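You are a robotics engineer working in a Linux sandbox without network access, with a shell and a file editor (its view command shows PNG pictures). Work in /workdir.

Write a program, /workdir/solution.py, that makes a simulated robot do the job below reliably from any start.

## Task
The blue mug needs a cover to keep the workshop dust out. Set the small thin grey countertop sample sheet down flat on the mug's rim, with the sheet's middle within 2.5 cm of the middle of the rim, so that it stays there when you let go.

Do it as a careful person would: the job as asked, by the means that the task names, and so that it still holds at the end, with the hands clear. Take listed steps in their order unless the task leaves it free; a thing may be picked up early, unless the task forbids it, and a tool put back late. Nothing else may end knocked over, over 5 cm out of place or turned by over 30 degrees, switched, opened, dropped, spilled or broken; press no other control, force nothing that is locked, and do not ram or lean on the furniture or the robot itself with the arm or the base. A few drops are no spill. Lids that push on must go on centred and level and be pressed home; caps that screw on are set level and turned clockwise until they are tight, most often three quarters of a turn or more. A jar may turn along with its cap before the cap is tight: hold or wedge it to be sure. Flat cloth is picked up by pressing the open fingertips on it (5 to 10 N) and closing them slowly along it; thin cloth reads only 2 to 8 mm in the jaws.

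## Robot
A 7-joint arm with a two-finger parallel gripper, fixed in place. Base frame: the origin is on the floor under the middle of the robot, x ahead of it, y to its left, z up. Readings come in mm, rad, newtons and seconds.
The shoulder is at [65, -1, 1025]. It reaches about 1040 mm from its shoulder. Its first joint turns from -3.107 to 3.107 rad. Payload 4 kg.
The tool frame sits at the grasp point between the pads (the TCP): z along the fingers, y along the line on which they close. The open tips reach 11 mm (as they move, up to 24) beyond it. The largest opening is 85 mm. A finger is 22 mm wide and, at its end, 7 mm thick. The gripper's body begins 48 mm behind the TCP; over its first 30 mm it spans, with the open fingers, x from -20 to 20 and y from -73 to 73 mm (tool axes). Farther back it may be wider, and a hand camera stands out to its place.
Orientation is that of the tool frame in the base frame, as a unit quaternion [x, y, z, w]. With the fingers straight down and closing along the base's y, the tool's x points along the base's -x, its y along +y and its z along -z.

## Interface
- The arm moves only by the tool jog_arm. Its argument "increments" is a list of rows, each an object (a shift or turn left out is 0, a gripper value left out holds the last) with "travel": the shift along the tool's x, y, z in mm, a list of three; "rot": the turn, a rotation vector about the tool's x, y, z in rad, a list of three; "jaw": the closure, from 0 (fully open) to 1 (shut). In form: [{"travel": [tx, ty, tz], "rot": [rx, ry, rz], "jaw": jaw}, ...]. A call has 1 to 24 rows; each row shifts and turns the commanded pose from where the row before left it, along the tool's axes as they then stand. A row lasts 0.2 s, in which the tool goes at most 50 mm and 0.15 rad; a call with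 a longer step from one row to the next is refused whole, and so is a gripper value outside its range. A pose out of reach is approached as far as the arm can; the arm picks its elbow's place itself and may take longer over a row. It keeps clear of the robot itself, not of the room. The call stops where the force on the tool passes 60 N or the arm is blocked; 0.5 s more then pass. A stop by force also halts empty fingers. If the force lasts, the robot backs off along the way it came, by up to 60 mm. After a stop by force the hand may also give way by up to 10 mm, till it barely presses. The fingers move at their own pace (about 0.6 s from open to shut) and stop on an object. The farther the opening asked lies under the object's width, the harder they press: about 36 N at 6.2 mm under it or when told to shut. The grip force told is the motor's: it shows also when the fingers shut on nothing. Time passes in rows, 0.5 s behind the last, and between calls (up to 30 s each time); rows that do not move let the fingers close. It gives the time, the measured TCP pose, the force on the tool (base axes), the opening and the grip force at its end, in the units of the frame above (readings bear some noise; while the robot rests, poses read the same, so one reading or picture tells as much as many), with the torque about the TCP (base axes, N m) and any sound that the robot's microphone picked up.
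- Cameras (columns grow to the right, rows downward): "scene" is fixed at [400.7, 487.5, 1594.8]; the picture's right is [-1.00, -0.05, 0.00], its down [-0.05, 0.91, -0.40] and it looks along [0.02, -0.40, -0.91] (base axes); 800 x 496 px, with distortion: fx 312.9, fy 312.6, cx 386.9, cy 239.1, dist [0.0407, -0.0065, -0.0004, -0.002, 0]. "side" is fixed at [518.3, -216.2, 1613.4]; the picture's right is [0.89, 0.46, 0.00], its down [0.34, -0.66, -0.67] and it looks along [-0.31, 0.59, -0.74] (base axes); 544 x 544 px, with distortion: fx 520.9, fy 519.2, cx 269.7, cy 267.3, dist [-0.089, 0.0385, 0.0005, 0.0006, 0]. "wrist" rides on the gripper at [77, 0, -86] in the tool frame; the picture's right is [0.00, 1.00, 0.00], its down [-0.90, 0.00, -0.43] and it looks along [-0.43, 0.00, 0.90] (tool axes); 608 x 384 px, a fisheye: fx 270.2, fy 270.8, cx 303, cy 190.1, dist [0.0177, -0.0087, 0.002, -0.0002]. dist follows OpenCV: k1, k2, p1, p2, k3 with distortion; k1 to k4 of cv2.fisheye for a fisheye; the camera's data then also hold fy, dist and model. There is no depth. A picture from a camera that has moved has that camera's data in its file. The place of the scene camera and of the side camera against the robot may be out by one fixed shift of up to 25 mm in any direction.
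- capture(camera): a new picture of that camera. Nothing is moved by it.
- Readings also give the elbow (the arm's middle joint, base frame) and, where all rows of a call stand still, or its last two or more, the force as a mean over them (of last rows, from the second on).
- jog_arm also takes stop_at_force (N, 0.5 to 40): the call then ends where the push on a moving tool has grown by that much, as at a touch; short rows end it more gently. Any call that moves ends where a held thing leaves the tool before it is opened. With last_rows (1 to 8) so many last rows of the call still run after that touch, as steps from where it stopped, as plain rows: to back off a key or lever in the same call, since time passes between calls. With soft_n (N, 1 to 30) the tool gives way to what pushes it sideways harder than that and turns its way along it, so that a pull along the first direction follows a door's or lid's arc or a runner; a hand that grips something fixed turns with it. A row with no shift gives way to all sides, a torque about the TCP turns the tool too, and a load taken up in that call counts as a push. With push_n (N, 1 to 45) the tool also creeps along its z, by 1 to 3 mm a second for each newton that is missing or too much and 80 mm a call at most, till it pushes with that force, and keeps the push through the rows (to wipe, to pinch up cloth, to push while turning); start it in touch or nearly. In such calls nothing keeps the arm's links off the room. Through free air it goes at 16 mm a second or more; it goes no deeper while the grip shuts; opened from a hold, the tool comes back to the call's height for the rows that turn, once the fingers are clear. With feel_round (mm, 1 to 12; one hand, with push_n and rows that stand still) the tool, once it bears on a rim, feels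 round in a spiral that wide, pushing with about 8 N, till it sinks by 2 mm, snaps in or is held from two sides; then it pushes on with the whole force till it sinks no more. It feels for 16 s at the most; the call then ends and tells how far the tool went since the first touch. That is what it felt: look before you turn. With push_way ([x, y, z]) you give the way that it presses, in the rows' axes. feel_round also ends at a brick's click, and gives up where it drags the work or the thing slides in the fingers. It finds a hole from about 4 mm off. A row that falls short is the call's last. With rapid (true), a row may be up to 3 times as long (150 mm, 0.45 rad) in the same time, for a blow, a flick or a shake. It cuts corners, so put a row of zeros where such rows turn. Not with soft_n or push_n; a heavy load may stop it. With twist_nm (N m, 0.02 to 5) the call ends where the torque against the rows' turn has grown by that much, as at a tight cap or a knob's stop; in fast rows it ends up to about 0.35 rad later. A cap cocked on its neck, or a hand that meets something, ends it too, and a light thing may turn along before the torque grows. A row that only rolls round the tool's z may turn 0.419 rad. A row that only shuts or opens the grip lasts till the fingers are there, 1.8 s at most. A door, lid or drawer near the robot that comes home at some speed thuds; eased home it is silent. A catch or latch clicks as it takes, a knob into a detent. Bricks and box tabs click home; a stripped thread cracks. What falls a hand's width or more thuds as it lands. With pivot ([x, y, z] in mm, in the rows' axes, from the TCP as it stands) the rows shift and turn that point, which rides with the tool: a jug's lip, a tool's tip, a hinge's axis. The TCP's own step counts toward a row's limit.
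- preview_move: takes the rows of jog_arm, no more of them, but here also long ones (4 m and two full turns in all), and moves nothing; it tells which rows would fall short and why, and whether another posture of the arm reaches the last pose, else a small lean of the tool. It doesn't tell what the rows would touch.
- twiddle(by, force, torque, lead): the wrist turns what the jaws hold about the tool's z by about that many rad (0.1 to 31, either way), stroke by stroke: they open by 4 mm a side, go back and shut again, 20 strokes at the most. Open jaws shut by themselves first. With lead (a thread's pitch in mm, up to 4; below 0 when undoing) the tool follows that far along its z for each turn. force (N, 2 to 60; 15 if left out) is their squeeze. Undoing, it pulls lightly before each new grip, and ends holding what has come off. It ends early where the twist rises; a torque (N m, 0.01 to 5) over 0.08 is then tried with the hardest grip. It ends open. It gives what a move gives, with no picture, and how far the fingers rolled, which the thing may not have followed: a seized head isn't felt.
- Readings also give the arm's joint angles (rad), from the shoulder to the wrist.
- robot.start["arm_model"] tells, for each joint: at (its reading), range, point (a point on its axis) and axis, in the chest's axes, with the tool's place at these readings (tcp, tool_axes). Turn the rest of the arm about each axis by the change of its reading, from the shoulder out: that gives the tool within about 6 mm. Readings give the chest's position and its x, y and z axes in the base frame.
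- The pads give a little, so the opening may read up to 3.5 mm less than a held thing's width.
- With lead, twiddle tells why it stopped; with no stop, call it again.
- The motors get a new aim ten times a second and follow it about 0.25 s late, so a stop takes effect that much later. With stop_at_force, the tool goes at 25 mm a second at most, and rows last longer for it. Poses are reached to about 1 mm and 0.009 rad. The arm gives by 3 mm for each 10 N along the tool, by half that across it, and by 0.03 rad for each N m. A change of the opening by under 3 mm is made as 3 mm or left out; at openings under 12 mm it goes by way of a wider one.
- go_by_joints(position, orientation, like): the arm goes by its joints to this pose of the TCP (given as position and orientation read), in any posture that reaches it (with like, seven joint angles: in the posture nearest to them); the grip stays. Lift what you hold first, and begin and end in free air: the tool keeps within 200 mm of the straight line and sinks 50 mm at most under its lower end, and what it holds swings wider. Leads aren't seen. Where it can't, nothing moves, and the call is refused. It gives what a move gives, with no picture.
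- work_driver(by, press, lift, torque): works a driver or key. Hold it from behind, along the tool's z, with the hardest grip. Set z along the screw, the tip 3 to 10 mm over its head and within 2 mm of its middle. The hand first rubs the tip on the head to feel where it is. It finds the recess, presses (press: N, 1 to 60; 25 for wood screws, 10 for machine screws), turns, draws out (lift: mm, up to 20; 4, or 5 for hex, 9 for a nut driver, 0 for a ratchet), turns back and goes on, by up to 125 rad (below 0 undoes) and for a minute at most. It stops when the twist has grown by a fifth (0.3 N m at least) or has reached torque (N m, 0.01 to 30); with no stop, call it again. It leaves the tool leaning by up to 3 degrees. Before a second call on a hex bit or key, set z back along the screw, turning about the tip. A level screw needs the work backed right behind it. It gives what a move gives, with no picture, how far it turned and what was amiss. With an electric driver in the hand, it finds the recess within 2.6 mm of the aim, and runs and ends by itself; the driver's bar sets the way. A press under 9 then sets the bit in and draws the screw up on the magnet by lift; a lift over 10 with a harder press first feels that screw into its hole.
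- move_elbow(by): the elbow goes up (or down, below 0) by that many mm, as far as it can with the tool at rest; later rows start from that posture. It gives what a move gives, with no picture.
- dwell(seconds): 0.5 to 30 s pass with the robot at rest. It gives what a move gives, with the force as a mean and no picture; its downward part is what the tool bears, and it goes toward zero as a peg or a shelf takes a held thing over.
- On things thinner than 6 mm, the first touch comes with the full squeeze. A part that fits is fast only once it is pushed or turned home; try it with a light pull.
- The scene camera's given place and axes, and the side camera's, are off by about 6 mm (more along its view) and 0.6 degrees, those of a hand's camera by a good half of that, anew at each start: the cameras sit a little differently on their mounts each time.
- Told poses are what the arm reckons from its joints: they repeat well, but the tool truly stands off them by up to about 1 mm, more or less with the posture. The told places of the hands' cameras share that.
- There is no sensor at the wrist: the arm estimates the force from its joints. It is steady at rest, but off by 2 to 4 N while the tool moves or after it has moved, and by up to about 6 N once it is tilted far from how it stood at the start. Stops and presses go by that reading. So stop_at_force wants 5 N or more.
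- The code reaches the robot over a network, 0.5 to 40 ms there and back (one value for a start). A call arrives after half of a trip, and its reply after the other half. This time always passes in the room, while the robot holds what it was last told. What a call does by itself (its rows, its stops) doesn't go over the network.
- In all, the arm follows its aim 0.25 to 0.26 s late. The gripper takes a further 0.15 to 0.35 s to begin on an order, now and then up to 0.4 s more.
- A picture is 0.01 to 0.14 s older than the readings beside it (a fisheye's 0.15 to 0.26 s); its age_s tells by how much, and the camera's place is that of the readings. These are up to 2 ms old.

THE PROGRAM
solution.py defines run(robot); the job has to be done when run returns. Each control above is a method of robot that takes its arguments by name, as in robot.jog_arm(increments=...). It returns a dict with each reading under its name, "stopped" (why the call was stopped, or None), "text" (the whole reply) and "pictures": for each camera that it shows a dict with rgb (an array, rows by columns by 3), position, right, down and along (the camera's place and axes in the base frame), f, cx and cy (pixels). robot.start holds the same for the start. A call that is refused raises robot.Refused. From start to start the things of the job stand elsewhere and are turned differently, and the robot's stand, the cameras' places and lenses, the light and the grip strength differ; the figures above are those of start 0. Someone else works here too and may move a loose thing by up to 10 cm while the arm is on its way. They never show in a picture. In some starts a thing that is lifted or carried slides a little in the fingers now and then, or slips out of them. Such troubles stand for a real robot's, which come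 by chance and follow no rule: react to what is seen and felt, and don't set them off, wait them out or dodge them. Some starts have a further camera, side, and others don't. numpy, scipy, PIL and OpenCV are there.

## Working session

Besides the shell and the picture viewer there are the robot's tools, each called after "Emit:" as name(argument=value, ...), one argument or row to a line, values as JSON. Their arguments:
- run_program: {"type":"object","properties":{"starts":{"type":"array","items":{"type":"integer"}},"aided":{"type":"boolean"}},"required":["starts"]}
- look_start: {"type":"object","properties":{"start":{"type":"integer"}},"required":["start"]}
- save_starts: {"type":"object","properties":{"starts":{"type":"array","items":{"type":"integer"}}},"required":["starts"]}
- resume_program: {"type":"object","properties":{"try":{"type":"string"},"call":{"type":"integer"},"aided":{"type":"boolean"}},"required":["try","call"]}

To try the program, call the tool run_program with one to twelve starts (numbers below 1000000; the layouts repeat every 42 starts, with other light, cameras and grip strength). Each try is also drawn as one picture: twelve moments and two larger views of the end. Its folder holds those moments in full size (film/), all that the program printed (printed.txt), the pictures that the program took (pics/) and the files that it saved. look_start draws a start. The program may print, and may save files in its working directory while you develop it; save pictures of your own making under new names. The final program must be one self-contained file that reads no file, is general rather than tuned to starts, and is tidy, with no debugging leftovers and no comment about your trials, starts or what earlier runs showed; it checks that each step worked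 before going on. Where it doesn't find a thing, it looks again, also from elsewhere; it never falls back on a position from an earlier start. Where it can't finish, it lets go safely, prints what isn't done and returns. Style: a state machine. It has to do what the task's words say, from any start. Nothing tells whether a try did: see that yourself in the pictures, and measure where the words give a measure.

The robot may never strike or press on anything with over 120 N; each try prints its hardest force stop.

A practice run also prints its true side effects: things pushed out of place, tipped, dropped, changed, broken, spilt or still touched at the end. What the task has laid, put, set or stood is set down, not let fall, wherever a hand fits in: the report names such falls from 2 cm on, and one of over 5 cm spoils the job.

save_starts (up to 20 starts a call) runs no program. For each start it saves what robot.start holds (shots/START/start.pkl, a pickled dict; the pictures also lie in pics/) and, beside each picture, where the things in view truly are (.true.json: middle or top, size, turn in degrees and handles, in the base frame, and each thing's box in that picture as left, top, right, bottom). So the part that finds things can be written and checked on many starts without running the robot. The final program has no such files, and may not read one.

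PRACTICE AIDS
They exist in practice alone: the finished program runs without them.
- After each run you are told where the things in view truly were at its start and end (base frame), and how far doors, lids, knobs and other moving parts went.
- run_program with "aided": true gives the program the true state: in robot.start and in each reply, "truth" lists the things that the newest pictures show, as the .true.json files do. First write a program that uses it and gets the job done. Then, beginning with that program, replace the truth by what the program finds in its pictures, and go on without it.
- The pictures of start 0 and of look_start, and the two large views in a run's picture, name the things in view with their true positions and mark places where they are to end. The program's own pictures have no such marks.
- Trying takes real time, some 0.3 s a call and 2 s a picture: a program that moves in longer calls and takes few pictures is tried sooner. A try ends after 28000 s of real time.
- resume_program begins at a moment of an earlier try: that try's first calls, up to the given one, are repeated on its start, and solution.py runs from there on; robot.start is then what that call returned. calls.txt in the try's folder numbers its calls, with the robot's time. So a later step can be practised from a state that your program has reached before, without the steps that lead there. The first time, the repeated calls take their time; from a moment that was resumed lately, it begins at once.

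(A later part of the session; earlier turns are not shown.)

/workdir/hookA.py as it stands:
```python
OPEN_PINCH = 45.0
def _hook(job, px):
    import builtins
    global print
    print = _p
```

```bash
cd /workdir && wc -l main.py dev.py hookA.py && sed -n 1,420p main.py
```

```text
  895 main.py
   73 dev.py
    5 hookA.py
  973 total
"""Cover the blue mug with the grey countertop sample.

The hand camera finds the worktop, the mug's rim and the sheet. The sheet is pinched lightly by its long
edges, carried just above the rim's level, lowered until it bears on the rim, and let go. Each step is
checked by sight or touch, and a failed check leads back to the step that mends it.
Lengths are in mm, angles in rad, forces in N, places in the robot's base frame.
"""
import copy
import itertools
from collections import Counter
from dataclasses import dataclass, replace
from enum import Enum, auto
from functools import lru_cache

import cv2
import numpy as np
from scipy.spatial.transform import Rotation

SHEET_LENGTH, SHEET_WIDTH, SHEET_THICKNESS = 95.0, 52.0, 4.0
MUG_RADIUS, MUG_HEIGHT, HANDLE_REACH = 39.0, 95.0, 77.0

OPEN_WIDE, OPEN_PINCH, OPEN_RELEASE = 78.0, SHEET_WIDTH - 5, SHEET_WIDTH + 12
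OVERVIEW_HEIGHT, TRAVEL_HEIGHT, HOVER_HEIGHT = 215.0, 170.0, 48.0    # of the TCP over the worktop
CARRY_GAP = 13.0                 # between the rim and the carried sheet
CAMERA_PITCH = np.radians(25)    # the hand's pitch at which its camera looks straight down
TOUCH_FORCE, GUARD_FORCE = 5.0, 12.0
WELL_PLACED = 15.0               # the sheet's middle from the rim's, as measured
SHEET_MATCH, RIM_MATCH, ARC_MATCH = 0.28, 0.5, 0.33    # least scores at which things count as seen
MOST_VISITS = 10                 # to any one state

UP = np.array([0.0, 0.0, 1.0])


# ------------------------------------------------------------------------------------------ geometry

def wrap(angle):
    return (angle + np.pi) % (2 * np.pi) - np.pi


def heading(angle):
    return np.stack([np.cos(angle), np.sin(angle)], axis=-1)


def at_height(place, z):
    xy = np.asarray(place, float)[..., :2]
    return np.concatenate([xy, np.broadcast_to(z, xy.shape[:-1])[..., None]], axis=-1)


def apart(a, b):
    """Distance as seen from above."""
    return np.linalg.norm(a[..., :2] - b[..., :2], axis=-1)


def turn(rotation_vector):
    return Rotation.from_rotvec(rotation_vector).as_matrix()


def turn_of(matrix):
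    return Rotation.from_matrix(matrix).as_rotvec()


def hand_axes(yaw, pitch=0.0):
    """The tool frame with its x along the yaw and its fingers down, pitched toward that x."""
    return turn(yaw * UP) @ np.diag([1.0, -1.0, -1.0]) @ turn([0.0, pitch, 0.0])


def yaw_of(axes):
    return np.arctan2(axes[0, 1], -axes[1, 1])


def box_points(xs, ys, zs, spacing=np.inf):
    """Points that fill a box, its corners at least."""
    ticks = [np.linspace(a, b, 2 + int(abs(b - a) / spacing)) for a, b in (xs, ys, zs)]
    return np.stack(np.meshgrid(*ticks), axis=-1).reshape(-1, 3)


def level_grid(centre, reach, step):
    """A square of points on the level plane through centre: columns along x, rows along y."""
    ticks = np.arange(-round(reach / step), round(reach / step) + 1) * step
    return centre + at_height(np.dstack(np.meshgrid(ticks, ticks)), 0.0)


def tip_reach(opening):
    """How far the fingertips stand out beyond the TCP; they swing on an arc as they close."""
    return np.sqrt(57.15 ** 2 - (opening / 2 - 4.9) ** 2) - 32.04


def tip_drop(opening, pitch):
    """How far the lowest corner of the fingertips lies under the TCP."""
    return tip_reach(opening) * np.cos(pitch) + 11 * abs(np.sin(pitch))


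def gripper_boxes(opening):
    """The palm, the fingers and their links in the tool frame."""
    half, tip = opening / 2, tip_reach(opening)
    return [((-25, 25), (-40, 40), (-90, -48))] + [box for side in (-1, 1) for box in (
        ((-11, 11), (side * half, side * (half + 8)), (tip - 38, tip)),
        ((-19, 19), (side * half * 0.6, side * (half * 0.3 + 62)), (-90, tip - 36)))]


@lru_cache
def hand_points(opening):
    """Points all over the fingers, the gripper's body and the camera, in the tool frame."""
    body = [((-60, 45), (-45, 45), (-150, -86)), ((45, 102), (-30, 30), (-130, -84))]
    return np.concatenate([box_points(*box, 14) for box in gripper_boxes(opening) + body])


@dataclass
class Sheet:
    centre: np.ndarray
    yaw: float
    score: float = 0.0

    def points(self, margin=0.0):
        half = np.array([SHEET_LENGTH / 2 + margin, SHEET_WIDTH / 2 + margin, SHEET_THICKNESS / 2])
        return self.centre + box_points(*zip(-half, half), 12) @ turn(self.yaw * UP).T

    def differs_from(self, other, shift):
        return apart(self.centre, other.centre) > shift or abs(wrap(2 * (self.yaw - other.yaw))) > 0.2


@dataclass
class Mug:
    rim: np.ndarray        # the middle of the rim
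    handles: np.ndarray    # the directions in which the handle may point

    def body_points(self):
        circle = self.rim[:2] + MUG_RADIUS * heading(np.linspace(0, 2 * np.pi, 24))
        return np.concatenate([at_height(circle, self.rim[2] - drop) for drop in (0.0, MUG_HEIGHT)])

    def clearance(self, points):
        """The gap, seen from above, between the mug and those points that are low enough to meet it."""
        low = points[points[:, 2] < self.rim[2] + 12]
        handle = np.concatenate([self.rim[:2] + reach * heading(self.handles) for reach in (50, 60, HANDLE_REACH - 7)])
        return min(apart(low, self.rim).min(initial=np.inf) - MUG_RADIUS,
                   apart(low[:, None], handle).min(initial=np.inf) - 8)


@dataclass
class Grip:
    """A way to pinch the sheet: the hand's yaw and pitch, and how far the sheet's middle lies ahead."""
    yaw: float
    pitch: float
    ahead: float

    def pose(self, middle, gap=0.0, opening=SHEET_WIDTH):
        """The hand's pose with the fingertips that gap over the underside of a sheet with this middle."""
        z = middle[2] - SHEET_THICKNESS / 2 + tip_drop(opening, self.pitch) + gap
        slant = tip_reach(opening) * np.sin(self.pitch) - 11 * np.sign(self.pitch) * np.cos(self.pitch)
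        return at_height(middle[:2] - (self.ahead + slant) * heading(self.yaw), z), hand_axes(self.yaw, self.pitch)

    def along(self, sheet):
        return replace(self, yaw=self.yaw + wrap(2 * (sheet.yaw - self.yaw)) / 2)


# -------------------------------------------------------------------------------------------- vision

def ramp(values, zero, one):
    return np.clip((values - zero) / (one - zero), 0, 1)


def tint_of(rgb):
    """High for the wooden worktop, lower for grey and white things, lowest for blue ones."""
    return np.log((rgb[..., 0] + rgb[..., 1] + 16) / (2 * rgb[..., 2] + 16))


def shifted(image, dx, dy):
    """The image as read dx columns and dy rows farther on."""
    return cv2.warpAffine(image, np.float32([[1, 0, -dx], [0, 1, -dy]]), image.shape[::-1])


def peak(scores):
    return np.unravel_index(np.argmax(scores), scores.shape)


class View:
    """A picture with its camera, read at points of the base frame."""

    def __init__(self, picture):
        self.camera = picture
        self.origin = np.array(picture["position"], float)
        self.axes = np.array([picture["right"], picture["down"], picture["along"]], float)
        self.rgb = cv2.GaussianBlur(np.asarray(picture["rgb"], np.float32), (0, 0), 0.7)
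        rows, columns = np.indices(self.rgb.shape[:2])
        self.usable = np.ones(rows.shape, np.uint8)
        if picture["model"] == "fisheye":
            self.usable[np.hypot(columns - picture["cx"], rows - picture["cy"]) > 0.48 * rows.shape[1]] = 0
        self.wood_tint = self.white_level = None

    def project(self, points):
        camera, k = self.camera, self.camera["dist"]
        x, y, z = np.moveaxis((points - self.origin) @ self.axes.T, -1, 0)
        radius = np.hypot(x, y) + 1e-9
        if camera["model"] == "fisheye":
            angle = np.minimum(np.arctan2(radius, z), 1.5)
            scale = angle * np.polyval([k[3], k[2], k[1], k[0], 1], angle ** 2) / radius
            u, v = x * scale, y * scale
        else:
            x, y = np.array([x, y]) / np.maximum(z, radius / 1.7)
            r2 = x * x + y * y
            scale = np.polyval([k[4], k[1], k[0], 1], r2)
            u = x * scale + 2 * k[2] * x * y + k[3] * (r2 + 2 * x * x)
            v = y * scale + 2 * k[3] * x * y + k[2] * (r2 + 2 * y * y)
        return np.stack([camera["cx"] + camera["f"] * u, camera["cy"] + camera["fy"] * v], axis=-1)

    def without(self, points, margin=4):
        """The same view with a convex body, and a margin in pixels around it, left out of account."""
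        hull = cv2.convexHull(np.round(self.project(points)).astype(np.int32))
        view = copy.copy(self)
        view.usable = cv2.polylines(cv2.fillConvexPoly(self.usable.copy(), hull, 0), [hull], True, 0, 2 * margin + 1)
        return view

    def taken_from(self, other):
        """The same picture with the camera standing as it did for another view."""
        view = copy.copy(self)
        view.origin, view.axes = other.origin, other.axes
        return view

    def sample(self, points):
        """The colours at a 2-D array of points, and which of them can be used."""
        pixels = self.project(points).astype(np.float32)
        return (cv2.remap(self.rgb, pixels, None, cv2.INTER_LINEAR),
                cv2.remap(self.usable, pixels, None, cv2.INTER_NEAREST).astype(np.float32))

    def learn_worktop(self, centre, least_tint=-np.inf):
        """Takes the worktop's colour around a point of it as the reference for this picture."""
        rgb, usable = self.sample(level_grid(centre, 250, 6))
        colours = rgb[usable > 0] if usable.sum() > 200 else self.rgb[self.usable > 0]
        tints = tint_of(colours)
        warm = np.percentile(tints, 90)
        self.wood_tint = max(warm - 0.05, least_tint)
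        self.white_level = min(1.3 * np.median(colours[tints >= warm - 0.1, 1]), 240)
        return self

    def classes(self, points):
        """How colourless, how bright, how blue and how usable the picture is at a 2-D array of points."""
        rgb, usable = self.sample(points)
        tint = tint_of(rgb) - self.wood_tint
        blue = ramp(tint, -0.56, -0.72)
        return ramp(tint, -0.11, -0.27) * (1 - blue), ramp(rgb[..., 1] - self.white_level, -10, 10), blue, usable


def blue_spot(view, centre, reach):
    """Roughly where something blue stands amid wood, within reach of centre and at its height."""
    step = 6
    grid = level_grid(centre, reach, step)
    rgb, usable = view.sample(grid)
    tint = tint_of(rgb) - np.median(tint_of(view.rgb))
    blue = cv2.GaussianBlur(ramp(tint, -0.4, -0.6) * usable, (0, 0), 25 / step)
    wood = cv2.GaussianBlur(ramp(tint, 0.0, 0.15) * usable, (0, 0), 60 / step)
    scores = np.sqrt(blue) * wood ** 3 * (apart(grid, centre) < reach)
    return [grid[peak(scores)]] if scores.max() > 0.005 else []


def worktop_height(first, second, lowest, highest):
    """The height at which two views from different places show the same grain, or None."""
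    def agreement(z):
        grid = level_grid(at_height((first.origin + second.origin) / 2, z), 150, 2)
        (a, usable_a), (b, usable_b) = first.sample(grid), second.sample(grid)
        a, b = (cv2.GaussianBlur(rgb[..., 2], (0, 0), 1) - cv2.GaussianBlur(rgb[..., 2], (0, 0), 4) for rgb in (a, b))
        both = cv2.erode(usable_a * usable_b, np.ones((9, 9))) > 0
        return np.mean(np.sign(a[both] * b[both])) if both.sum() > 2000 else 0.0

    height = max(np.arange(lowest, highest, 4.0), key=agreement)
    height = max(height + np.arange(-3, 3.1, 0.5), key=agreement)
    return height if agreement(height) > 0.2 else None


def match_sheet(view, centre, reach, step, yaws):
    """The level rectangle of the sheet's size that is grey inside and best set off on all four sides."""
    grid = level_grid(centre, reach + 65, step)
    colourless, bright, _, usable = view.classes(grid)
    layers = np.dstack([colourless * (1 - bright) * usable, usable])
    middle, in_reach, band = (len(grid) - 1) / 2, apart(grid, centre) <= reach, max(2 * step, 4.0)

    def mean_grey(image, length, width):
        box = cv2.blur(image, tuple(2 * int(size / step / 2) + 1 for size in (length, width)))
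        return (box[..., 0] + 0.02) / (box[..., 1] + 0.04)

    def best_at(yaw):
        turned = cv2.warpAffine(layers, cv2.getRotationMatrix2D((middle, middle), np.degrees(yaw), 1), grid.shape[:2])
        sides = ((mean_grey(turned, band, SHEET_WIDTH - 8), SHEET_LENGTH / 2, np.array([1, 0])),
                 (mean_grey(turned, SHEET_LENGTH - 8, band), SHEET_WIDTH / 2, np.array([0, 1])))
        contrasts = [shifted(strip, *out * (half - band / 2)) - shifted(strip, *out * (half + band / 2))
                     for strip, half, way in sides for out in (way / step, -way / step)]
        scores = mean_grey(turned, SHEET_LENGTH - 6, SHEET_WIDTH - 6) ** 2 * in_reach
        scores *= 0.6 * np.mean(contrasts, axis=0) + 0.4 * np.min(contrasts, axis=0)
        return Sheet(centre + turn(yaw * UP) @ (grid[peak(scores)] - centre), yaw, float(scores.max()))

    return max(map(best_at, yaws), key=lambda sheet: sheet.score)


def find_sheet(view, centre, reach, yaws=np.radians(np.arange(0, 180, 6))):
    """The sheet, lying level within reach of centre and at about its height, or None."""
    sheet = match_sheet(view, centre, reach, 3.0, yaws)
    for yaw_step in np.radians([2.0, 0.7]):
        sheet = match_sheet(view, sheet.centre, 8, 0.8, sheet.yaw + yaw_step * np.arange(-2, 3))
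        ray = (view.origin - sheet.centre) / (view.origin - sheet.centre)[2]
        sheet = max((match_sheet(view, sheet.centre + ray * (z - sheet.centre[2]), 5, 0.8, [sheet.yaw])
                     for z in centre[2] + np.arange(-16, 17, 2)), key=lambda match: match.score)
    return sheet if sheet.score >= SHEET_MATCH else None


def match_rim(view, centre, reach, step, with_blue):
    """The middle of the level circle of the rim's size along which edges run best, and how well they do."""
    grid = level_grid(centre, reach + 85, step)
    colourless, _, blue, usable = view.classes(grid)
    usable = cv2.erode(usable, np.ones((3, 3)))
    gy, gx = np.gradient(cv2.GaussianBlur(np.log(view.sample(grid)[0] + 20), (0, 0), 0.6 / step), step, axis=(0, 1))
    upright, slanted, strength = (cv2.GaussianBlur(term.sum(axis=-1), (0, 0), 1 / step)
                                  for term in (gx * gx - gy * gy, 2 * gx * gy, gx * gx + gy * gy))
    weight = usable * (colourless + blue) / (strength + 0.002)
    x, y, _ = np.moveaxis(level_grid(np.zeros(3), MUG_RADIUS + 4, step), -1, 0)
    ring = np.exp(-0.5 * ((np.hypot(x, y) - MUG_RADIUS + 2) / 1.3) ** 2)
    ring, angle = ring / ring.sum(), 2 * np.arctan2(y, x)
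    along_ring = (cv2.filter2D(np.float32(upright * weight), -1, ring * np.cos(angle))
                  + cv2.filter2D(np.float32(slanted * weight), -1, ring * np.sin(angle)))
    seen = cv2.filter2D(usable, -1, ring)
    scores = along_ring / (seen + 0.08) * (apart(grid, centre) <= reach)
    if with_blue:
        side = 2 * int(HANDLE_REACH / step) + 1
        scores *= ramp(cv2.blur(blue * usable, (side, side)) * (side * step) ** 2, 0, 40) * ramp(seen, 0.3, 0.5)
    return grid[peak(scores)], scores.max()


def find_rim(view, centre, reach, covered=False):
    """The middle of the rim within reach of centre, or None. A covered rim shows only two short arcs."""
    rough, _ = match_rim(view, centre, reach, 1.5, not covered)
    middle, score = match_rim(view, rough, 5, 0.6, not covered)
    return middle if score >= (ARC_MATCH if covered else RIM_MATCH) else None


def handle_directions(view, rim, directions):
    """Those of the directions from the mug's axis in which the view does not rule the handle out."""
    arch = np.array([(52, 20), (61, 22), (68, 29), (71, 40)])    # its middle line: out from the axis, under the rim
    points = at_height(rim[:2] + arch[:, :1] * heading(directions)[:, None], rim[2] - arch[:, 1])
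    colourless, _, blue, usable = view.without(Mug(rim, directions).body_points(), 1).classes(points)
    return directions[np.mean((1 - colourless - blue) * usable, axis=1) < 0.3]


def is_bare(view, points):
    """Whether the view shows nothing but worktop at these points."""
    colourless, _, blue, usable = view.classes(points[None])
    return usable.mean() > 0.4 and np.sum((colourless + blue) * usable) < 0.1 * usable.sum()


# ----------------------------------------------------------------------------------------------- arm

class Slipped(Exception):
    """The sheet has left the fingers."""


class Blocked(Exception):
    """The hand did not get where it was sent."""


class ArmModel:
    """The arm's kinematics, to tell beforehand which poses it reaches with its elbow up."""

    def __init__(self, start):
        model, chest, origin = start["arm_model"], np.array(start["chest axes"]), np.array(start["chest position"])
        self.readings, self.limits = np.array(model["at"]), np.array(model["range"])
        self.points, self.ways = np.array(model["point"]) @ chest + origin, np.array(model["axis"]) @ chest
        self.tcp, self.tool = np.array(model["tcp"]) @ chest + origin, (np.array(model["tool_axes"]) @ chest).T
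        self.base = self.points[0]

    def azimuth(self, place):
        return np.arctan2(place[1] - self.base[1], place[0] - self.base[0])

    def forward(self, joints):
        """The tool's position and axes, and a point and the direction of each joint's axis."""
        axes, shift, points, ways = np.eye(3), np.zeros(3), [], []
        for point, way, step in zip(self.points, self.ways, turn(self.ways * (joints - self.readings)[:, None])):
            points.append(axes @ point + shift)
            ways.append(axes @ way)
            axes, shift = axes @ step, shift + axes @ (point - step @ point)
        return axes @ self.tcp + shift, axes @ self.tool, np.array(points), np.array(ways)

    def solve(self, position, axes):
        """Joint angles for a pose, well inside their ranges and short of a stretched elbow, or None."""
        azimuth, free = self.azimuth(position), [0, 1, 3, 4, 5, 6]
        joints = np.array([azimuth, 0.5, 0.0, 1.2, 0.0, 1.44, wrap(yaw_of(axes) - azimuth)])
        for _ in range(20):
            tcp, tool, points, ways = self.forward(joints)
            error = np.concatenate([position - tcp, 300 * turn_of(axes @ tool.T)])
            if np.linalg.norm(error) < 0.5:
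                joints[6] = wrap(joints[6])
                inside = np.all((joints > self.limits[:, 0] + 0.1) & (joints < self.limits[:, 1] - 0.1))
                return joints if inside and joints[3] > 0.35 and abs(joints[6]) < 2.8 else None
            jacobian = np.hstack([np.cross(ways, tcp - points), 300 * ways])[free]
            step = np.linalg.solve(jacobian @ jacobian.T + 25 * np.eye(6), jacobian @ error)
            joints[free] += step * 0.4 / max(np.abs(step).max(), 0.4)
            joints[3] = max(joints[3], 0.1)
        return None

    def reaches(self, position, axes):
        return self.solve(position, axes) is not None

    def leaned(self, position, axes):
        """The axes with the fingers leaned outward just enough to reach the position, or None."""
        sideways = at_height(heading(self.azimuth(position) - np.pi / 2), 0.0)
        options = (turn(lean * sideways) @ axes for lean in np.radians(np.arange(0, 41, 5)))
        return next((option for option in options if self.reaches(position, option)), None)


class Arm:
    """Checked moves. They raise Blocked where the hand falls short and Slipped where it loses the sheet."""

    def __init__(self, robot):
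        self.robot, self.model, self.holding = robot, ArmModel(robot.start), False
        self.note(robot.start)

    def note(self, readings):
        self.position = np.array(readings["position"], float)
        self.axes = Rotation.from_quat(readings["orientation"]).as_matrix()
        self.joints, self.opening = np.array(readings["joint angles"]), readings["width"]
        if self.holding and not self.pinches_sheet():
            self.holding = False
            raise Slipped
        return not readings.get("stopped")
```

```bash
cd /workdir && sed -n 420,1000p main.py
```

```text
        return not readings.get("stopped")

    def pinches_sheet(self):
        return abs(self.opening - SHEET_WIDTH) < 3

    def jog(self, rows, **options):
        """Runs the rows and tells whether they ran without a stop."""
        return all(self.note(self.robot.jog_arm(increments=rows[first:first + 24], **options))
                   for first in range(0, len(rows), 24))

    def glide(self, position, axes, step, **options):
        """Jogs in a straight line, turning the way round that keeps the last joint within its range."""
        spin = wrap(yaw_of(axes) - yaw_of(self.axes))
        last_joint = self.joints[6] + spin - wrap(self.model.azimuth(position) - self.model.azimuth(self.position))
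        spin += wrap(last_joint) - last_joint
        tilt, shift = turn_of(self.axes.T @ turn(-spin * UP) @ axes), position - self.position
        count = int(max(np.linalg.norm(shift) / step, (abs(spin) + np.linalg.norm(tilt)) / 0.12)) + 1
        frames = [turn(share * spin * UP) @ self.axes @ turn(share * tilt) for share in np.linspace(0, 1, count + 1)]
        return self.jog([{"travel": (before.T @ shift / count).tolist(), "rot": turn_of(before.T @ after).tolist()}
                         for before, after in zip(frames, frames[1:])], **options)

    def is_at(self, position, axes, distance, angle):
        return np.linalg.norm(position - self.position) < distance and np.linalg.norm(turn_of(axes.T @ self.axes)) < angle

    def move(self, position, axes, step=35.0, **options):
        for _ in range(3):
            if self.is_at(position, axes, 1.5, 0.012):
                return
            if not self.glide(position, axes, step, **options):
                raise Blocked
        if not self.is_at(position, axes, 4.0, 0.03):
            raise Blocked

    def reach(self, position, axes, step=35.0, **options):
        """A move through free air, in which the hand leans outward if it has to."""
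        axes = self.model.leaned(position, axes)
        if axes is None:
            raise Blocked
        self.move(position, axes, step, **options)

    def rise(self, z, step=25.0):
        if self.position[2] < z - 5:
            self.reach(at_height(self.position, z), self.axes, step)

    def travel(self, position, axes):
        """A move high over the worktop, which also takes the arm out of an unusual posture if it can."""
        joints, usual = self.model.solve(position, axes), self.model.solve(self.position, self.axes)
        if joints is not None and (usual is None or np.abs(usual - self.joints).max() > 0.3):
            try:
                self.note(self.robot.go_by_joints(position=position.tolist(), like=joints.tolist(),
                                                  orientation=Rotation.from_matrix(axes).as_quat().tolist()))
            except self.robot.Refused:
                pass    # The straight move below gets there in the present posture.
        self.reach(position, axes)

    def feel_down(self, lowest):
        """Lowers the hand slowly and tells whether it touched something before the lowest height."""
        return not self.glide(at_height(self.position, lowest), self.axes, 1.5, stop_at_force=TOUCH_FORCE)

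    def open_to(self, opening):
        self.holding = False
        self.jog([{"jaw": 1 - opening / 85}])

    def pinch(self, sink):
        """Closes on the sheet in stages, drawing back as the tips swing out, so that they keep their level."""
        openings, rows = [OPEN_WIDE, 72.0, 66.0, 59.0, OPEN_PINCH], []
        for before, after in zip(openings, openings[1:]):
            back = tip_reach(max(after, SHEET_WIDTH)) - tip_reach(before) - sink / (len(openings) - 1)
            rows += [{"travel": [0.0, 0.0, -float(back)]}, {"jaw": 1 - after / 85}]
        self.jog(rows)
        self.holding = self.pinches_sheet()
        return self.holding

    def look(self):
        """A picture of the hand camera, taken at rest, with the fingers left out of account."""
        self.note(self.robot.dwell(seconds=0.5))
        view = View(self.robot.capture(camera="wrist")["pictures"]["wrist"])
        for box in gripper_boxes(self.opening):
            view = view.without(self.position + box_points(*box, 20) @ self.axes.T)
        return view

    def fixed_views(self):
        names = [name for name in self.robot.start["pictures"] if name != "wrist"]
        return [View(self.robot.capture(camera=name)["pictures"][name]) for name in names]


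# ----------------------------------------------------------------------------------------------- job

class State(Enum):
    FIND_MUG = auto()
    FIND_SHEET = auto()
    APPROACH = auto()
    DRAG = auto()
    GRIP = auto()
    CARRY = auto()
    SET_DOWN = auto()
    CHECK = auto()
    PUT_BACK = auto()
    RECOVER = auto()
    DONE = auto()
    FAILED = auto()


class Job:
    """The state machine: each state has a method of its name, which returns the next state."""

    def __init__(self, robot):
        self.arm = Arm(robot)
        self.model = self.arm.model
        self.start_height = self.arm.position[2]
        self.seen_top = None     # the worktop's height as the hand camera sees it
        self.felt_top = None     # and as the fingertips felt it
        self.wood_tint = -np.inf    # the worktop's tint in the hand camera's overviews
        self.mug = self.sheet = self.grip_plan = None
        self.views = []          # those of the last search for the mug
        self.sheet_overview = None
        self.pickup = None       # the hand's position, axes and view as it took the sheet
        self.held = None         # the held sheet, as if the hand still stood where it took it
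        self.doubted_rim = None  # where the sheet bore on something, but no rim showed beside it
        self.problem = None

    def run(self):
        state, visits = State.FIND_MUG, Counter()
        while state not in (State.DONE, State.FAILED):
            visits[state] += 1
            if visits[state] > MOST_VISITS:
                state = self.fail(f"the step {state.name} kept failing")
                continue
            try:
                state = getattr(self, state.name.lower())()
            except (Slipped, Blocked, self.arm.robot.Refused):
                state = State.RECOVER
        if state is State.DONE:
            print(f"The sheet lies on the mug, {apart(self.sheet.centre, self.mug.rim):.0f} mm from the rim's middle.")
        else:
            self.let_go()
            print(f"Not done: the sheet is not set on the middle of the mug's rim, because {self.problem}.")

    def fail(self, problem):
        self.problem = problem
        return State.FAILED

    # What is known of the things.

    @property
    def top(self):
        return self.seen_top if self.felt_top is None else self.felt_top

    @property
    def sheet_on_mug(self):
        return self.sheet.centre[2] > self.seen_top + MUG_HEIGHT / 2

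    def lying_middle(self, place, on_mug):
        """The middle of a sheet that lies at this place, on the mug or on the worktop."""
        return at_height(place, self.top + on_mug * MUG_HEIGHT + SHEET_THICKNESS / 2)

    def in_hand(self, points):
        """Where points of the held sheet are now, given where they were with the hand at its pickup pose."""
        position, axes, _ = self.pickup
        return self.arm.position + (points - position) @ axes @ self.arm.axes.T

    def look(self):
        """A view from the hand. A held sheet is measured in it and then left out of account."""
        view = self.arm.look()
        view.learn_worktop(at_height(view.origin, self.seen_top), self.wood_tint - 0.04)
        if not self.arm.holding:
            return view
        self.held = find_sheet(view.taken_from(self.pickup[2]), self.held.centre, 30, [self.held.yaw]) or self.held
        return view.without(self.in_hand(self.held.points()), 3)

    def see_mug(self, view, near, reach):
        """Updates the mug from a view that shows its open rim, and tells whether it does."""
        rim = find_rim(view, at_height(near, self.seen_top + MUG_HEIGHT), reach)
        if rim is None:
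            return False
        anywhere = np.radians(np.arange(0, 360, 5))
        handles = handle_directions(view, rim, anywhere)
        if self.mug is not None and apart(rim, self.mug.rim) < 20 and np.isin(handles, self.mug.handles).any():
            handles = np.intersect1d(handles, self.mug.handles)
        self.mug = Mug(rim, handles if len(handles) else anywhere)
        return True

    def see_sheet(self, view, near, reach, on_mug):
        """The sheet as a view shows it within reach of a place, on the mug or on the worktop, or None."""
        if not on_mug:
            view = view.without(self.mug.body_points(), 2)
        return find_sheet(view, at_height(near, self.seen_top + on_mug * MUG_HEIGHT + SHEET_THICKNESS / 2), reach)

    def see_covered_mug(self, view):
        """Updates both things from a view that shows the sheet on the rim, and tells whether it does."""
        sheet = self.see_sheet(view, self.mug.rim, 60, on_mug=True)
        rim = sheet and find_rim(view.without(sheet.points(), 3), sheet.centre - UP * SHEET_THICKNESS / 2, 45, True)
        if rim is None:
            return False
        self.sheet, self.mug = sheet, replace(self.mug, rim=rim)
        return True

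    # Looking around.

    def lookouts(self, hints):
        """Places to look at: the hinted ones, then a fan around the arm's direction."""
        yield from hints
        middle = self.model.azimuth(self.arm.position if self.mug is None else self.mug.rim)
        for aside, radius in itertools.product((0, 0.5, -0.5, 1.0, -1.0, 1.5, -1.5), (480, 680)):
            yield self.model.base[:2] + radius * heading(middle + aside)

    def go_over(self, place, aside=0.0):
        """Takes the camera high over a place, looking straight down, and tells whether it got there."""
        azimuth, radius = self.model.azimuth(place), np.clip(apart(place, self.model.base), 430, 760)
        height = self.start_height if self.seen_top is None else self.top + OVERVIEW_HEIGHT
        spot = self.model.base[:2] + (radius - 20) * heading(azimuth) + aside * heading(azimuth + np.pi / 2)
        try:
            self.arm.rise(height - 45)
            self.arm.travel(at_height(spot, height), hand_axes(azimuth, CAMERA_PITCH))
        except Blocked:
            return False
        return True

    # Planning.

    def hand_clearance(self, position, axes, opening):
        return self.mug.clearance(position + hand_points(opening) @ axes.T)

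    def placing(self, grip):
        """The grip turned as little as needed to set the sheet on the mug, or None if no yaw reaches."""
        middle, azimuth = self.lying_middle(self.mug.rim, True), self.model.azimuth(self.mug.rim)
        yaws = sorted(azimuth + np.linspace(-2.6, 2.6, 13), key=lambda yaw: abs(wrap(yaw - azimuth) - wrap(grip.yaw - azimuth)))
        options = (replace(grip, yaw=yaw) for yaw in [grip.yaw] + yaws)
        return next((option for option in options if self.model.reaches(*option.pose(middle, CARRY_GAP + 8))), None)

    def can_pinch(self, sheet, grip, margin):
        on_mug = sheet.centre[2] > self.seen_top + MUG_HEIGHT / 2
        middle = self.lying_middle(sheet.centre, on_mug)
        clear = on_mug or (self.hand_clearance(*grip.pose(middle, 0.0, OPEN_WIDE), OPEN_WIDE) > margin
                           and self.mug.clearance(sheet.points()) > margin / 3)
        return clear and self.model.reaches(*grip.pose(middle, 40.0))

    def choose_grip(self, sheet):
        """The plainest pinch that keeps clear of the mug and reaches both things, or None."""
        azimuth = self.model.azimuth(sheet.centre)
        yaws = sorted((sheet.yaw, sheet.yaw + np.pi), key=lambda yaw: abs(wrap(yaw - azimuth)))
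        for pitch in np.radians([0, 10, -10, 20, -20]):
            for ahead, yaw in itertools.product((20, 28, 10, 0, -15, -28), yaws):
                grip = Grip(yaw, pitch, ahead)
                if self.can_pinch(sheet, grip, 15.0) and self.placing(grip):
                    return grip
        return None

    def bare_places(self, sheet):
        """The sheet shifted to places around it, nearest first, with nothing but worktop on the way."""
        view = self.sheet_overview.without(sheet.points(), 6)
        for distance, way in itertools.product((35, 60, 90, 120, 160), np.radians(np.arange(0, 360, 30))):
            shift = at_height(distance * heading(way), 0.0)
            path = [replace(sheet, centre=sheet.centre + share * shift) for share in np.linspace(0, 1, 6)]
            gaps = [self.mug.clearance(stop.points()) for stop in path]
            if (min(gaps[1:]) > min(gaps[0], 10) and is_bare(view, path[-1].points(20))
                    and is_bare(view, path[3].points())):
                yield path[-1]

    def choose_drag(self):
        """The hand's axes and its first and last position for a drag to where a pinch works, or None."""
        for goal in self.bare_places(self.sheet):
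            if not self.choose_grip(goal):
                continue
            for ahead, aside in itertools.product((0, 28, -28), (0, 0.5, -0.5, 1.0, -1.0, 1.5, -1.5)):
                tip = at_height(self.sheet.centre[:2] + ahead * heading(self.sheet.yaw), self.top + SHEET_THICKNESS)
                axes = self.model.leaned(tip + 70 * UP, hand_axes(self.model.azimuth(tip) + aside))
                if axes is None:
                    continue
                first = tip - tip_reach(0.0) * axes[:, 2]
                path = np.linspace(first, first + at_height(goal.centre - self.sheet.centre, 0.0), 5)
                if self.model.reaches(path[-1], axes) and min(self.hand_clearance(p, axes, 0.0) for p in path) > 10:
                    return axes, path[0], path[-1]
        return None

    # The states.

    def find_mug(self):
        """Looks from above until the mug's rim is seen; two views measure the worktop's height first."""
        level = self.start_height - 200 if self.seen_top is None else self.seen_top + MUG_HEIGHT / 2
        fixed = self.arm.fixed_views()
        hints = [spot for view in fixed for spot in blue_spot(view, at_height(self.model.base, level), 850)]
        for place in self.lookouts(([] if self.mug is None else [self.mug.rim]) + hints):
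            if self.seen_top is None:
                pair = [self.arm.look() for aside in (80.0, -80.0) if self.go_over(place, aside)]
                self.seen_top = worktop_height(*pair, level - 350, level + 100) if len(pair) == 2 else None
            if self.seen_top is None or not self.go_over(place):
                continue
            view = self.look()
            if self.pickup and self.see_covered_mug(view):
                return State.CHECK
            if self.see_mug(view, view.origin, 330):
                self.wood_tint = max(self.wood_tint, view.wood_tint)
                self.views = [view] + [each.learn_worktop(at_height(self.mug.rim, self.seen_top)) for each in fixed]
                return State.FIND_SHEET
        return self.fail("the mug was not found")

    def find_sheet(self):
        """Looks for the sheet on the worktop until the hand camera has seen it from nearly above."""
        matches = [self.see_sheet(view, self.mug.rim, 750, False) for view in self.views]
        hints = [match.centre for match in sorted(filter(None, matches), key=lambda match: -match.score)]
        for place in self.lookouts(hints + ([] if self.sheet is None else [self.sheet.centre])):
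            for _ in range(2):
                if not self.go_over(place):
                    break
                view = self.look()
                self.see_mug(view, self.mug.rim, 130)
                sheet = self.see_sheet(view, view.origin, 400, False)
                if sheet is None:
                    break
                if apart(sheet.centre, view.origin) < 130:
                    self.sheet, self.sheet_overview = sheet, view
                    self.wood_tint = max(self.wood_tint, view.wood_tint)
                    return State.APPROACH
                place = sheet.centre
        return self.fail("the sheet was not found lying flat")

    def approach(self):
        """Lowers the open hand over the sheet by stages, and begins anew if either thing has moved."""
        on_mug, grip = self.sheet_on_mug, self.choose_grip(self.sheet)
        if grip is None:
            return self.fail("the sheet cannot be reached on the mug") if on_mug else State.DRAG
        self.arm.rise(self.top + TRAVEL_HEIGHT)
        self.arm.open_to(OPEN_WIDE)
        position, axes = grip.pose(self.lying_middle(self.sheet.centre, on_mug))
        self.arm.reach(at_height(position, self.top + TRAVEL_HEIGHT), axes)
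        for gap, leeway in ((None, 25.0), (32.0, 8.0)):
            if gap:
                self.arm.move(*grip.pose(self.lying_middle(self.sheet.centre, on_mug), gap, OPEN_WIDE), stop_at_force=GUARD_FORCE)
            view = self.look()
            self.see_mug(view, self.arm.position, 200)
            sheet = self.see_sheet(view, self.sheet.centre, 130, on_mug)
            if sheet is None:
                return State.RECOVER
            moved, self.sheet, grip = sheet.differs_from(self.sheet, leeway), sheet, grip.along(sheet)
            if not on_mug:
                self.seen_top = sheet.centre[2] - SHEET_THICKNESS / 2
            if moved or not self.can_pinch(sheet, grip, 7.0):
                return State.APPROACH
            position, axes = grip.pose(self.lying_middle(sheet.centre, on_mug), 0.0, OPEN_WIDE)
            self.arm.reach(at_height(position, self.arm.position[2]), axes)
        self.grip_plan = grip
        return State.GRIP

    def drag(self):
        """Slides the sheet under the shut fingertips to where it can be pinched."""
        if not self.go_over(self.sheet.centre):
            return State.RECOVER
        self.sheet_overview = self.look()
        self.see_mug(self.sheet_overview, self.mug.rim, 130)
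        self.sheet = self.see_sheet(self.sheet_overview, self.sheet.centre, 130, False)
        if self.sheet is None:
            return State.RECOVER
        plan = self.choose_drag()
        if plan is None:
            return self.fail("the sheet can be neither pinched nor slid clear")
        axes, first, last = plan
        self.arm.open_to(0.0)
        self.arm.reach(at_height(first, self.top + TRAVEL_HEIGHT), axes)
        self.arm.move(first + 30 * UP, axes, stop_at_force=GUARD_FORCE)
        if self.arm.feel_down(first[2] - 25):
            self.arm.glide(self.arm.position + last - first, axes, 8.0, push_n=6.0, push_way=(-UP @ axes).tolist())
        self.sheet = replace(self.sheet, centre=self.sheet.centre + last - first)
        self.arm.move(self.arm.position + 25 * UP, axes)
        self.arm.rise(self.top + TRAVEL_HEIGHT)
        return State.RECOVER

    def grip(self):
        """Sets the fingertips down on both sides of the sheet, pinches it and lifts it clear."""
        on_mug, grip = self.sheet_on_mug, self.grip_plan
        level = grip.pose(self.lying_middle(self.sheet.centre, on_mug), 0.0, OPEN_WIDE)[0][2]
        touched = self.arm.feel_down(level if on_mug else level - 25)
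        sheet = self.see_sheet(self.look(), self.sheet.centre, 130, on_mug)
        if sheet is None or not (on_mug or touched and abs(self.arm.position[2] - level) < 20):
            return State.RECOVER
        moved, self.sheet = sheet.differs_from(self.sheet, 6.0), sheet
        if moved:
            return State.APPROACH
        if not on_mug:
            self.felt_top = self.arm.position[2] - tip_drop(OPEN_WIDE, grip.pitch)
        if not self.arm.pinch(sink=0.7):
            return State.RECOVER
        self.held, self.pickup = sheet, (self.arm.position, self.arm.axes, self.arm.look())
        self.arm.move(self.arm.position + CARRY_GAP * UP, hand_axes(grip.yaw, grip.pitch), 7.0)
        return State.CARRY

    def carry_to(self, place, yaw, gap=CARRY_GAP):
        """Takes the sheet over a place, that gap above the rim's level; higher where the hand has to lean."""
        position, axes = replace(self.grip_plan, yaw=yaw).pose(self.lying_middle(place, True), gap)
        self.arm.reach(position + UP * (0 if self.model.reaches(position, axes) else 20), axes, 22.0)

    def carry(self):
        """Brings the sheet beside the mug, where the whole rim is in view, and measures the rim afresh.
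        The sheet stays between the places of the two things, and so over the worktop."""
        if self.in_hand(self.held.centre)[2] < self.mug.rim[2] + CARRY_GAP / 2:
            self.carry_to(self.in_hand(self.held.centre), yaw_of(self.arm.axes))
        rim, back = self.mug.rim, at_height(self.sheet.centre - self.mug.rim, 0.0)
        distance, azimuth = max(np.linalg.norm(back), 1.0), self.model.azimuth(rim)
        across = azimuth + wrap(2 * (np.arctan2(back[1], back[0]) + np.pi / 2 - azimuth)) / 2
        along = azimuth + wrap(2 * (across + np.pi / 2 - azimuth)) / 2
        for aside, yaw, gap in ((85, across, CARRY_GAP), (150, across, 50), (85, along, 50), (0, along, 50), (0, across, 50)):
            self.carry_to(rim + back * min(aside / distance, 1.0), yaw, gap)
            if self.see_mug(self.look(), rim, 150):
                return State.SET_DOWN if apart(rim, self.mug.rim) < 30 else State.CARRY
        return State.PUT_BACK

    def set_down(self):
        """Lowers the sheet onto the rim and lets go once it bears there, with the rim seen on both sides."""
        grip = self.placing(replace(self.grip_plan, yaw=yaw_of(self.arm.axes)))
        if grip is None:
            return State.PUT_BACK
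        self.carry_to(self.mug.rim, grip.yaw)
        rim = find_rim(self.look(), self.mug.rim, 110, covered=True)
        doubted = self.doubted_rim is not None and apart(self.doubted_rim, self.mug.rim) < 5
        if rim is not None and apart(rim, self.mug.rim) > WELL_PLACED and not doubted:
            self.doubted_rim = self.mug.rim
            return State.CARRY
        position, axes = grip.pose(self.lying_middle(self.mug.rim, True))
        miss = at_height(self.mug.rim - self.in_hand(self.held.centre), 0.0)
        self.arm.move(self.arm.position + miss - 4 * UP, axes, 8.0)
        bears = self.arm.feel_down(position[2] - 7)
        rim = find_rim(self.look(), self.mug.rim, 110, covered=True)
        if not bears or not (doubted or rim is not None and apart(rim, self.in_hand(self.held.centre)) < WELL_PLACED):
            self.doubted_rim = self.mug.rim
            return State.CARRY
        self.arm.open_to(OPEN_RELEASE)
        self.arm.move(self.arm.position + 12 * UP, self.arm.axes, 6.0)
        return State.CHECK

    def check(self):
        """Measures, with the hand clear, where the sheet lies on the rim."""
        self.arm.rise(self.top + TRAVEL_HEIGHT)
        self.arm.open_to(85.0)
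        if not self.see_covered_mug(self.look()):
            return State.FIND_MUG
        return State.DONE if apart(self.sheet.centre, self.mug.rim) <= WELL_PLACED else State.APPROACH

    def put_back(self):
        """Lays the held sheet on a bare part of the worktop, to take it anew."""
        grip = replace(self.grip_plan, yaw=yaw_of(self.pickup[1]))
        places = itertools.chain([self.sheet], self.bare_places(self.sheet))
        sheet = next((sheet for sheet in places if self.can_pinch(sheet, grip, 10.0)), None)
        if sheet is None:
            return self.fail("there is no room to take the sheet anew")
        self.carry_to(sheet.centre, grip.yaw)
        position, axes = grip.pose(self.lying_middle(sheet.centre, False), 15.0)
        self.arm.move(position, axes, stop_at_force=GUARD_FORCE)
        self.arm.feel_down(position[2] - 25)
        self.arm.open_to(OPEN_RELEASE)
        self.sheet = sheet
        return State.RECOVER

    def recover(self):
        """After a slip, a miss or a blocked move: takes the hand up, to look at everything again."""
        if self.arm.holding:
            self.arm.rise(self.top + MUG_HEIGHT + 50)
            return State.CARRY
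        if self.arm.opening > OPEN_PINCH - 3:
            self.arm.open_to(max(self.arm.opening, OPEN_RELEASE))
        if self.seen_top is not None:
            self.arm.rise(self.top + TRAVEL_HEIGHT)
        self.arm.open_to(85.0)
        return State.FIND_MUG

    def let_go(self):
        """Sets a held sheet down on whatever is under it, and takes the hand clear."""
        try:
            if self.arm.holding and self.put_back() is State.FAILED:
                self.arm.feel_down(self.top)
            self.recover()
        except (Slipped, Blocked, self.arm.robot.Refused):
            print("The hand could not be taken clear.")


def run(robot):
    Job(robot).run()
```

```bash
cd /workdir && cat dev.py hookA.py mk.sh lg.sh gf.sh vr.py; ls; ls runs | tail -30
```

```text
# ---- development harness (not part of the final program)
import pickle as _pk, traceback as _tb, time as _time
_f = open('log.txt', 'w'); _LOG = []; _CTX = {'state': '', 'job': None, 'T': {}, 'n': 0}
def _p(*a): _f.write(' '.join(map(str, a)) + '\n'); _f.flush()
def _r(x, n=1): return np.round(np.asarray(x, float), n).tolist()
def _rimof(m): return np.array(m['centre'][:2]) - 19 * heading(np.radians(m['yaw']))
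class _Proxy:
    def __init__(s, r): s.r = r; s.start = r.start; s.Refused = r.Refused; s.last = r.start; s.truth(r.start)
    def truth(s, rep):
        for t in rep.get('truth') or []:
            n = t['name'][:3]
            if n not in ('cou', 'mug'): continue
            o = _CTX['T'].get(n); held = s.last['gripper_force'] > 3 and s.last['width'] > 49
            if n == 'cou' and held:
                R = Rotation.from_quat(s.last['orientation']).as_matrix()
                _p('   INHAND', _r(R.T @ (np.array(t['centre']) - s.last['position'])), 'tilt', t['tilt'], t['foot_top_z'])
            elif o and np.abs(np.array(o['centre']) - t['centre']).max() > 2: _p('   CHANGE', n, o['centre'], o['yaw'], '->', t['centre'], t['yaw'], 'tilt', t['tilt'])
            _CTX['T'][n] = t
    def __getattr__(s, name):
        def f(**k):
            _CTX['n'] += 1
            try: rep = getattr(s.r, name)(**k)
            except s.r.Refused as e: _p('  ', name, 'REFUSED', str(e)[:150]); raise
            if name == 'capture':
                _p('   #%d capture' % _CTX['n'], k['camera']); s.truth(rep)
                _LOG.append((k['camera'], rep, {a: b for a, b in s.last.items() if a != 'pictures'}, _CTX['state']))
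            else:
                s.last = rep
                if name != 'dwell' or rep['stopped']:
                    _p('   #%d' % _CTX['n'], name, len(k.get('increments', [])), {a: b for a, b in k.items() if a in ('stop_at_force', 'push_n')} or '', 't', rep['time_s'], 'p', rep['position'], 'F', rep['contact_force'], 'w', rep['width'], 'gf', rep['gripper_force'], 'j', _r(rep['joint angles'], 2), 'STOP ' + rep['stopped'][:50] if rep['stopped'] else '')
            return rep
        return f
def _wrap_state(name):
    m = getattr(Job, name)
    def g(self):
        _CTX['state'] = name; _p('STATE', name)
        try: return m(self)
        except Exception as e: _p('   EXC', type(e).__name__, [x.name + ':' + str(x.lineno) for x in _tb.extract_tb(e.__traceback__)][1:4]); raise
        finally:
            T = _CTX['T']; out = '   est top %s %s' % (self.seen_top and _r(self.seen_top), self.felt_top and _r(self.felt_top))
            if self.mug: out += ' mug %s n %d' % (_r(self.mug.rim), len(self.mug.handles))
            if self.mug and 'mug' in T: out += ' err %s herr %s' % (_r(self.mug.rim[:2] - _rimof(T['mug'])), _r(np.sort(np.degrees(wrap(self.mug.handles - np.radians(T['mug']['yaw']))))[[0, -1]], 0))
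            if self.sheet: out += ' sheet %s %.0f' % (_r(self.sheet.centre), np.degrees(self.sheet.yaw))
            if self.grip_plan: out += ' grip %.0f %.0f %.0f' % (np.degrees(self.grip_plan.yaw), np.degrees(self.grip_plan.pitch), self.grip_plan.ahead)
            _p(out)
    setattr(Job, name, g)
for _s in State:
    if hasattr(Job, _s.name.lower()): _wrap_state(_s.name.lower())
_ms, _mr, _wh = match_sheet, match_rim, worktop_height
_fs = find_sheet
def find_sheet(view, centre, reach, *a, **k):
    global SHEET_MATCH
    keep = SHEET_MATCH; SHEET_MATCH = -9
    try: s = _fs(view, centre, reach, *a, **k)
    finally: SHEET_MATCH = keep
    _p('     sheet', _r(s.centre), '%.1f' % np.degrees(s.yaw), 'score %.2f' % s.score, 'reach', reach, {a: _r(b, 2) for a, b in vars(s).items() if a not in ('centre', 'yaw', 'score')} or '')
    return s if s.score >= SHEET_MATCH else None
def match_rim(view, centre, reach, step, *a):
    r = _mr(view, centre, reach, step, *a)
    if step < 1: _p('     rim', _r(r[0]), 'score %.2f' % r[1], a)
    return r
def run(robot):
    t0 = _time.process_time(); px = _Proxy(robot)
    try: job = _CTX['job'] = Job(px); _hook(job, px); job.run()
    except Exception: _p(_tb.format_exc()); raise
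    finally:
        T = _CTX['T']
        if 'cou' in T and 'mug' in T: _p('FINAL', _r(np.array(T['cou']['centre']) - np.r_[_rimof(T['mug']), 0]), 'tilt', T['cou']['tilt'])
        _p('END t', px.last['time_s'], 'cpu %.1f' % (_time.process_time() - t0))
        _pk.dump(_LOG, open('log.pkl', 'wb'))
def _hook(job, px): pass
OPEN_PINCH = 45.0
def _hook(job, px):
    import builtins
    global print
    print = _p
#!/bin/bash
cd /workdir; cat main.py dev.py $1 > solution.py; python3 -c "import ast;ast.parse(open('solution.py').read())"
#!/bin/bash
# brief log summary
for d in "$@"; do echo "== $d: $(grep STATE $d/log.txt | awk '{printf "%s ",$2}')"; grep -E "CHANGE|EXC|REFUSED|Traceback|Error|FINAL|END|left the tool" $d/log.txt | cut -c1-210; done
#!/bin/bash
for d in "$@"; do echo "$d $(sed -n '/STATE grip/,$p' $d/log.txt | awk '/jog_arm/{for(i=1;i<=NF;i++){if($i=="w")w=$(i+1); if($i=="gf")g=$(i+1)}; if(w<60 && !p){printf "%s/%s ",w,g; p=1}; if(w>60)p=0} /left the tool/{printf "LOST(%s,z%s) ",w,$11} /INHAND/{printf "[x%s z%s T%s] ",$2,$4,$6}' | tr -d '[],')"; done | cut -c1-260
import sys,glob,cv2,os
from mont import mont
d=sys.argv[1]; pat=sys.argv[2] if len(sys.argv)>2 else 'wrist'
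fs=sorted(glob.glob(f'{d}/pics/*{pat}*.png'))
if len(sys.argv)>3: fs=fs[int(sys.argv[3]):int(sys.argv[4])]
ims=[cv2.imread(f)[...,::-1] for f in fs]
cv2.imwrite('tmp/m.png',mont(ims,3,608,384,[os.path.basename(f) for f in fs])[...,::-1])
base.py
cam.py
data.py
dev.py
dump.py
ev1.py
ev2.py
geo.py
gf.sh
hookA.py
lg.sh
main.py
mk.sh
mont.py
old_collect.py
pics
prof.py
rimv.py
runs
shots
solution.py
st1.py
start0
tmp
vis.py
vr.py
010_start15
010_start16
010_start17
010_start4
010_start5
010_start6
010_start8
010_start9
011_start5
012_start5
013_start0
013_start10
013_start12
013_start14
013_start2
013_start28
013_start3
013_start32
013_start39
013_start5
013_start6
013_start7
014_start10
014_start11
014_start12
014_start14
014_start4
014_start6
014_start8
014_start9
```

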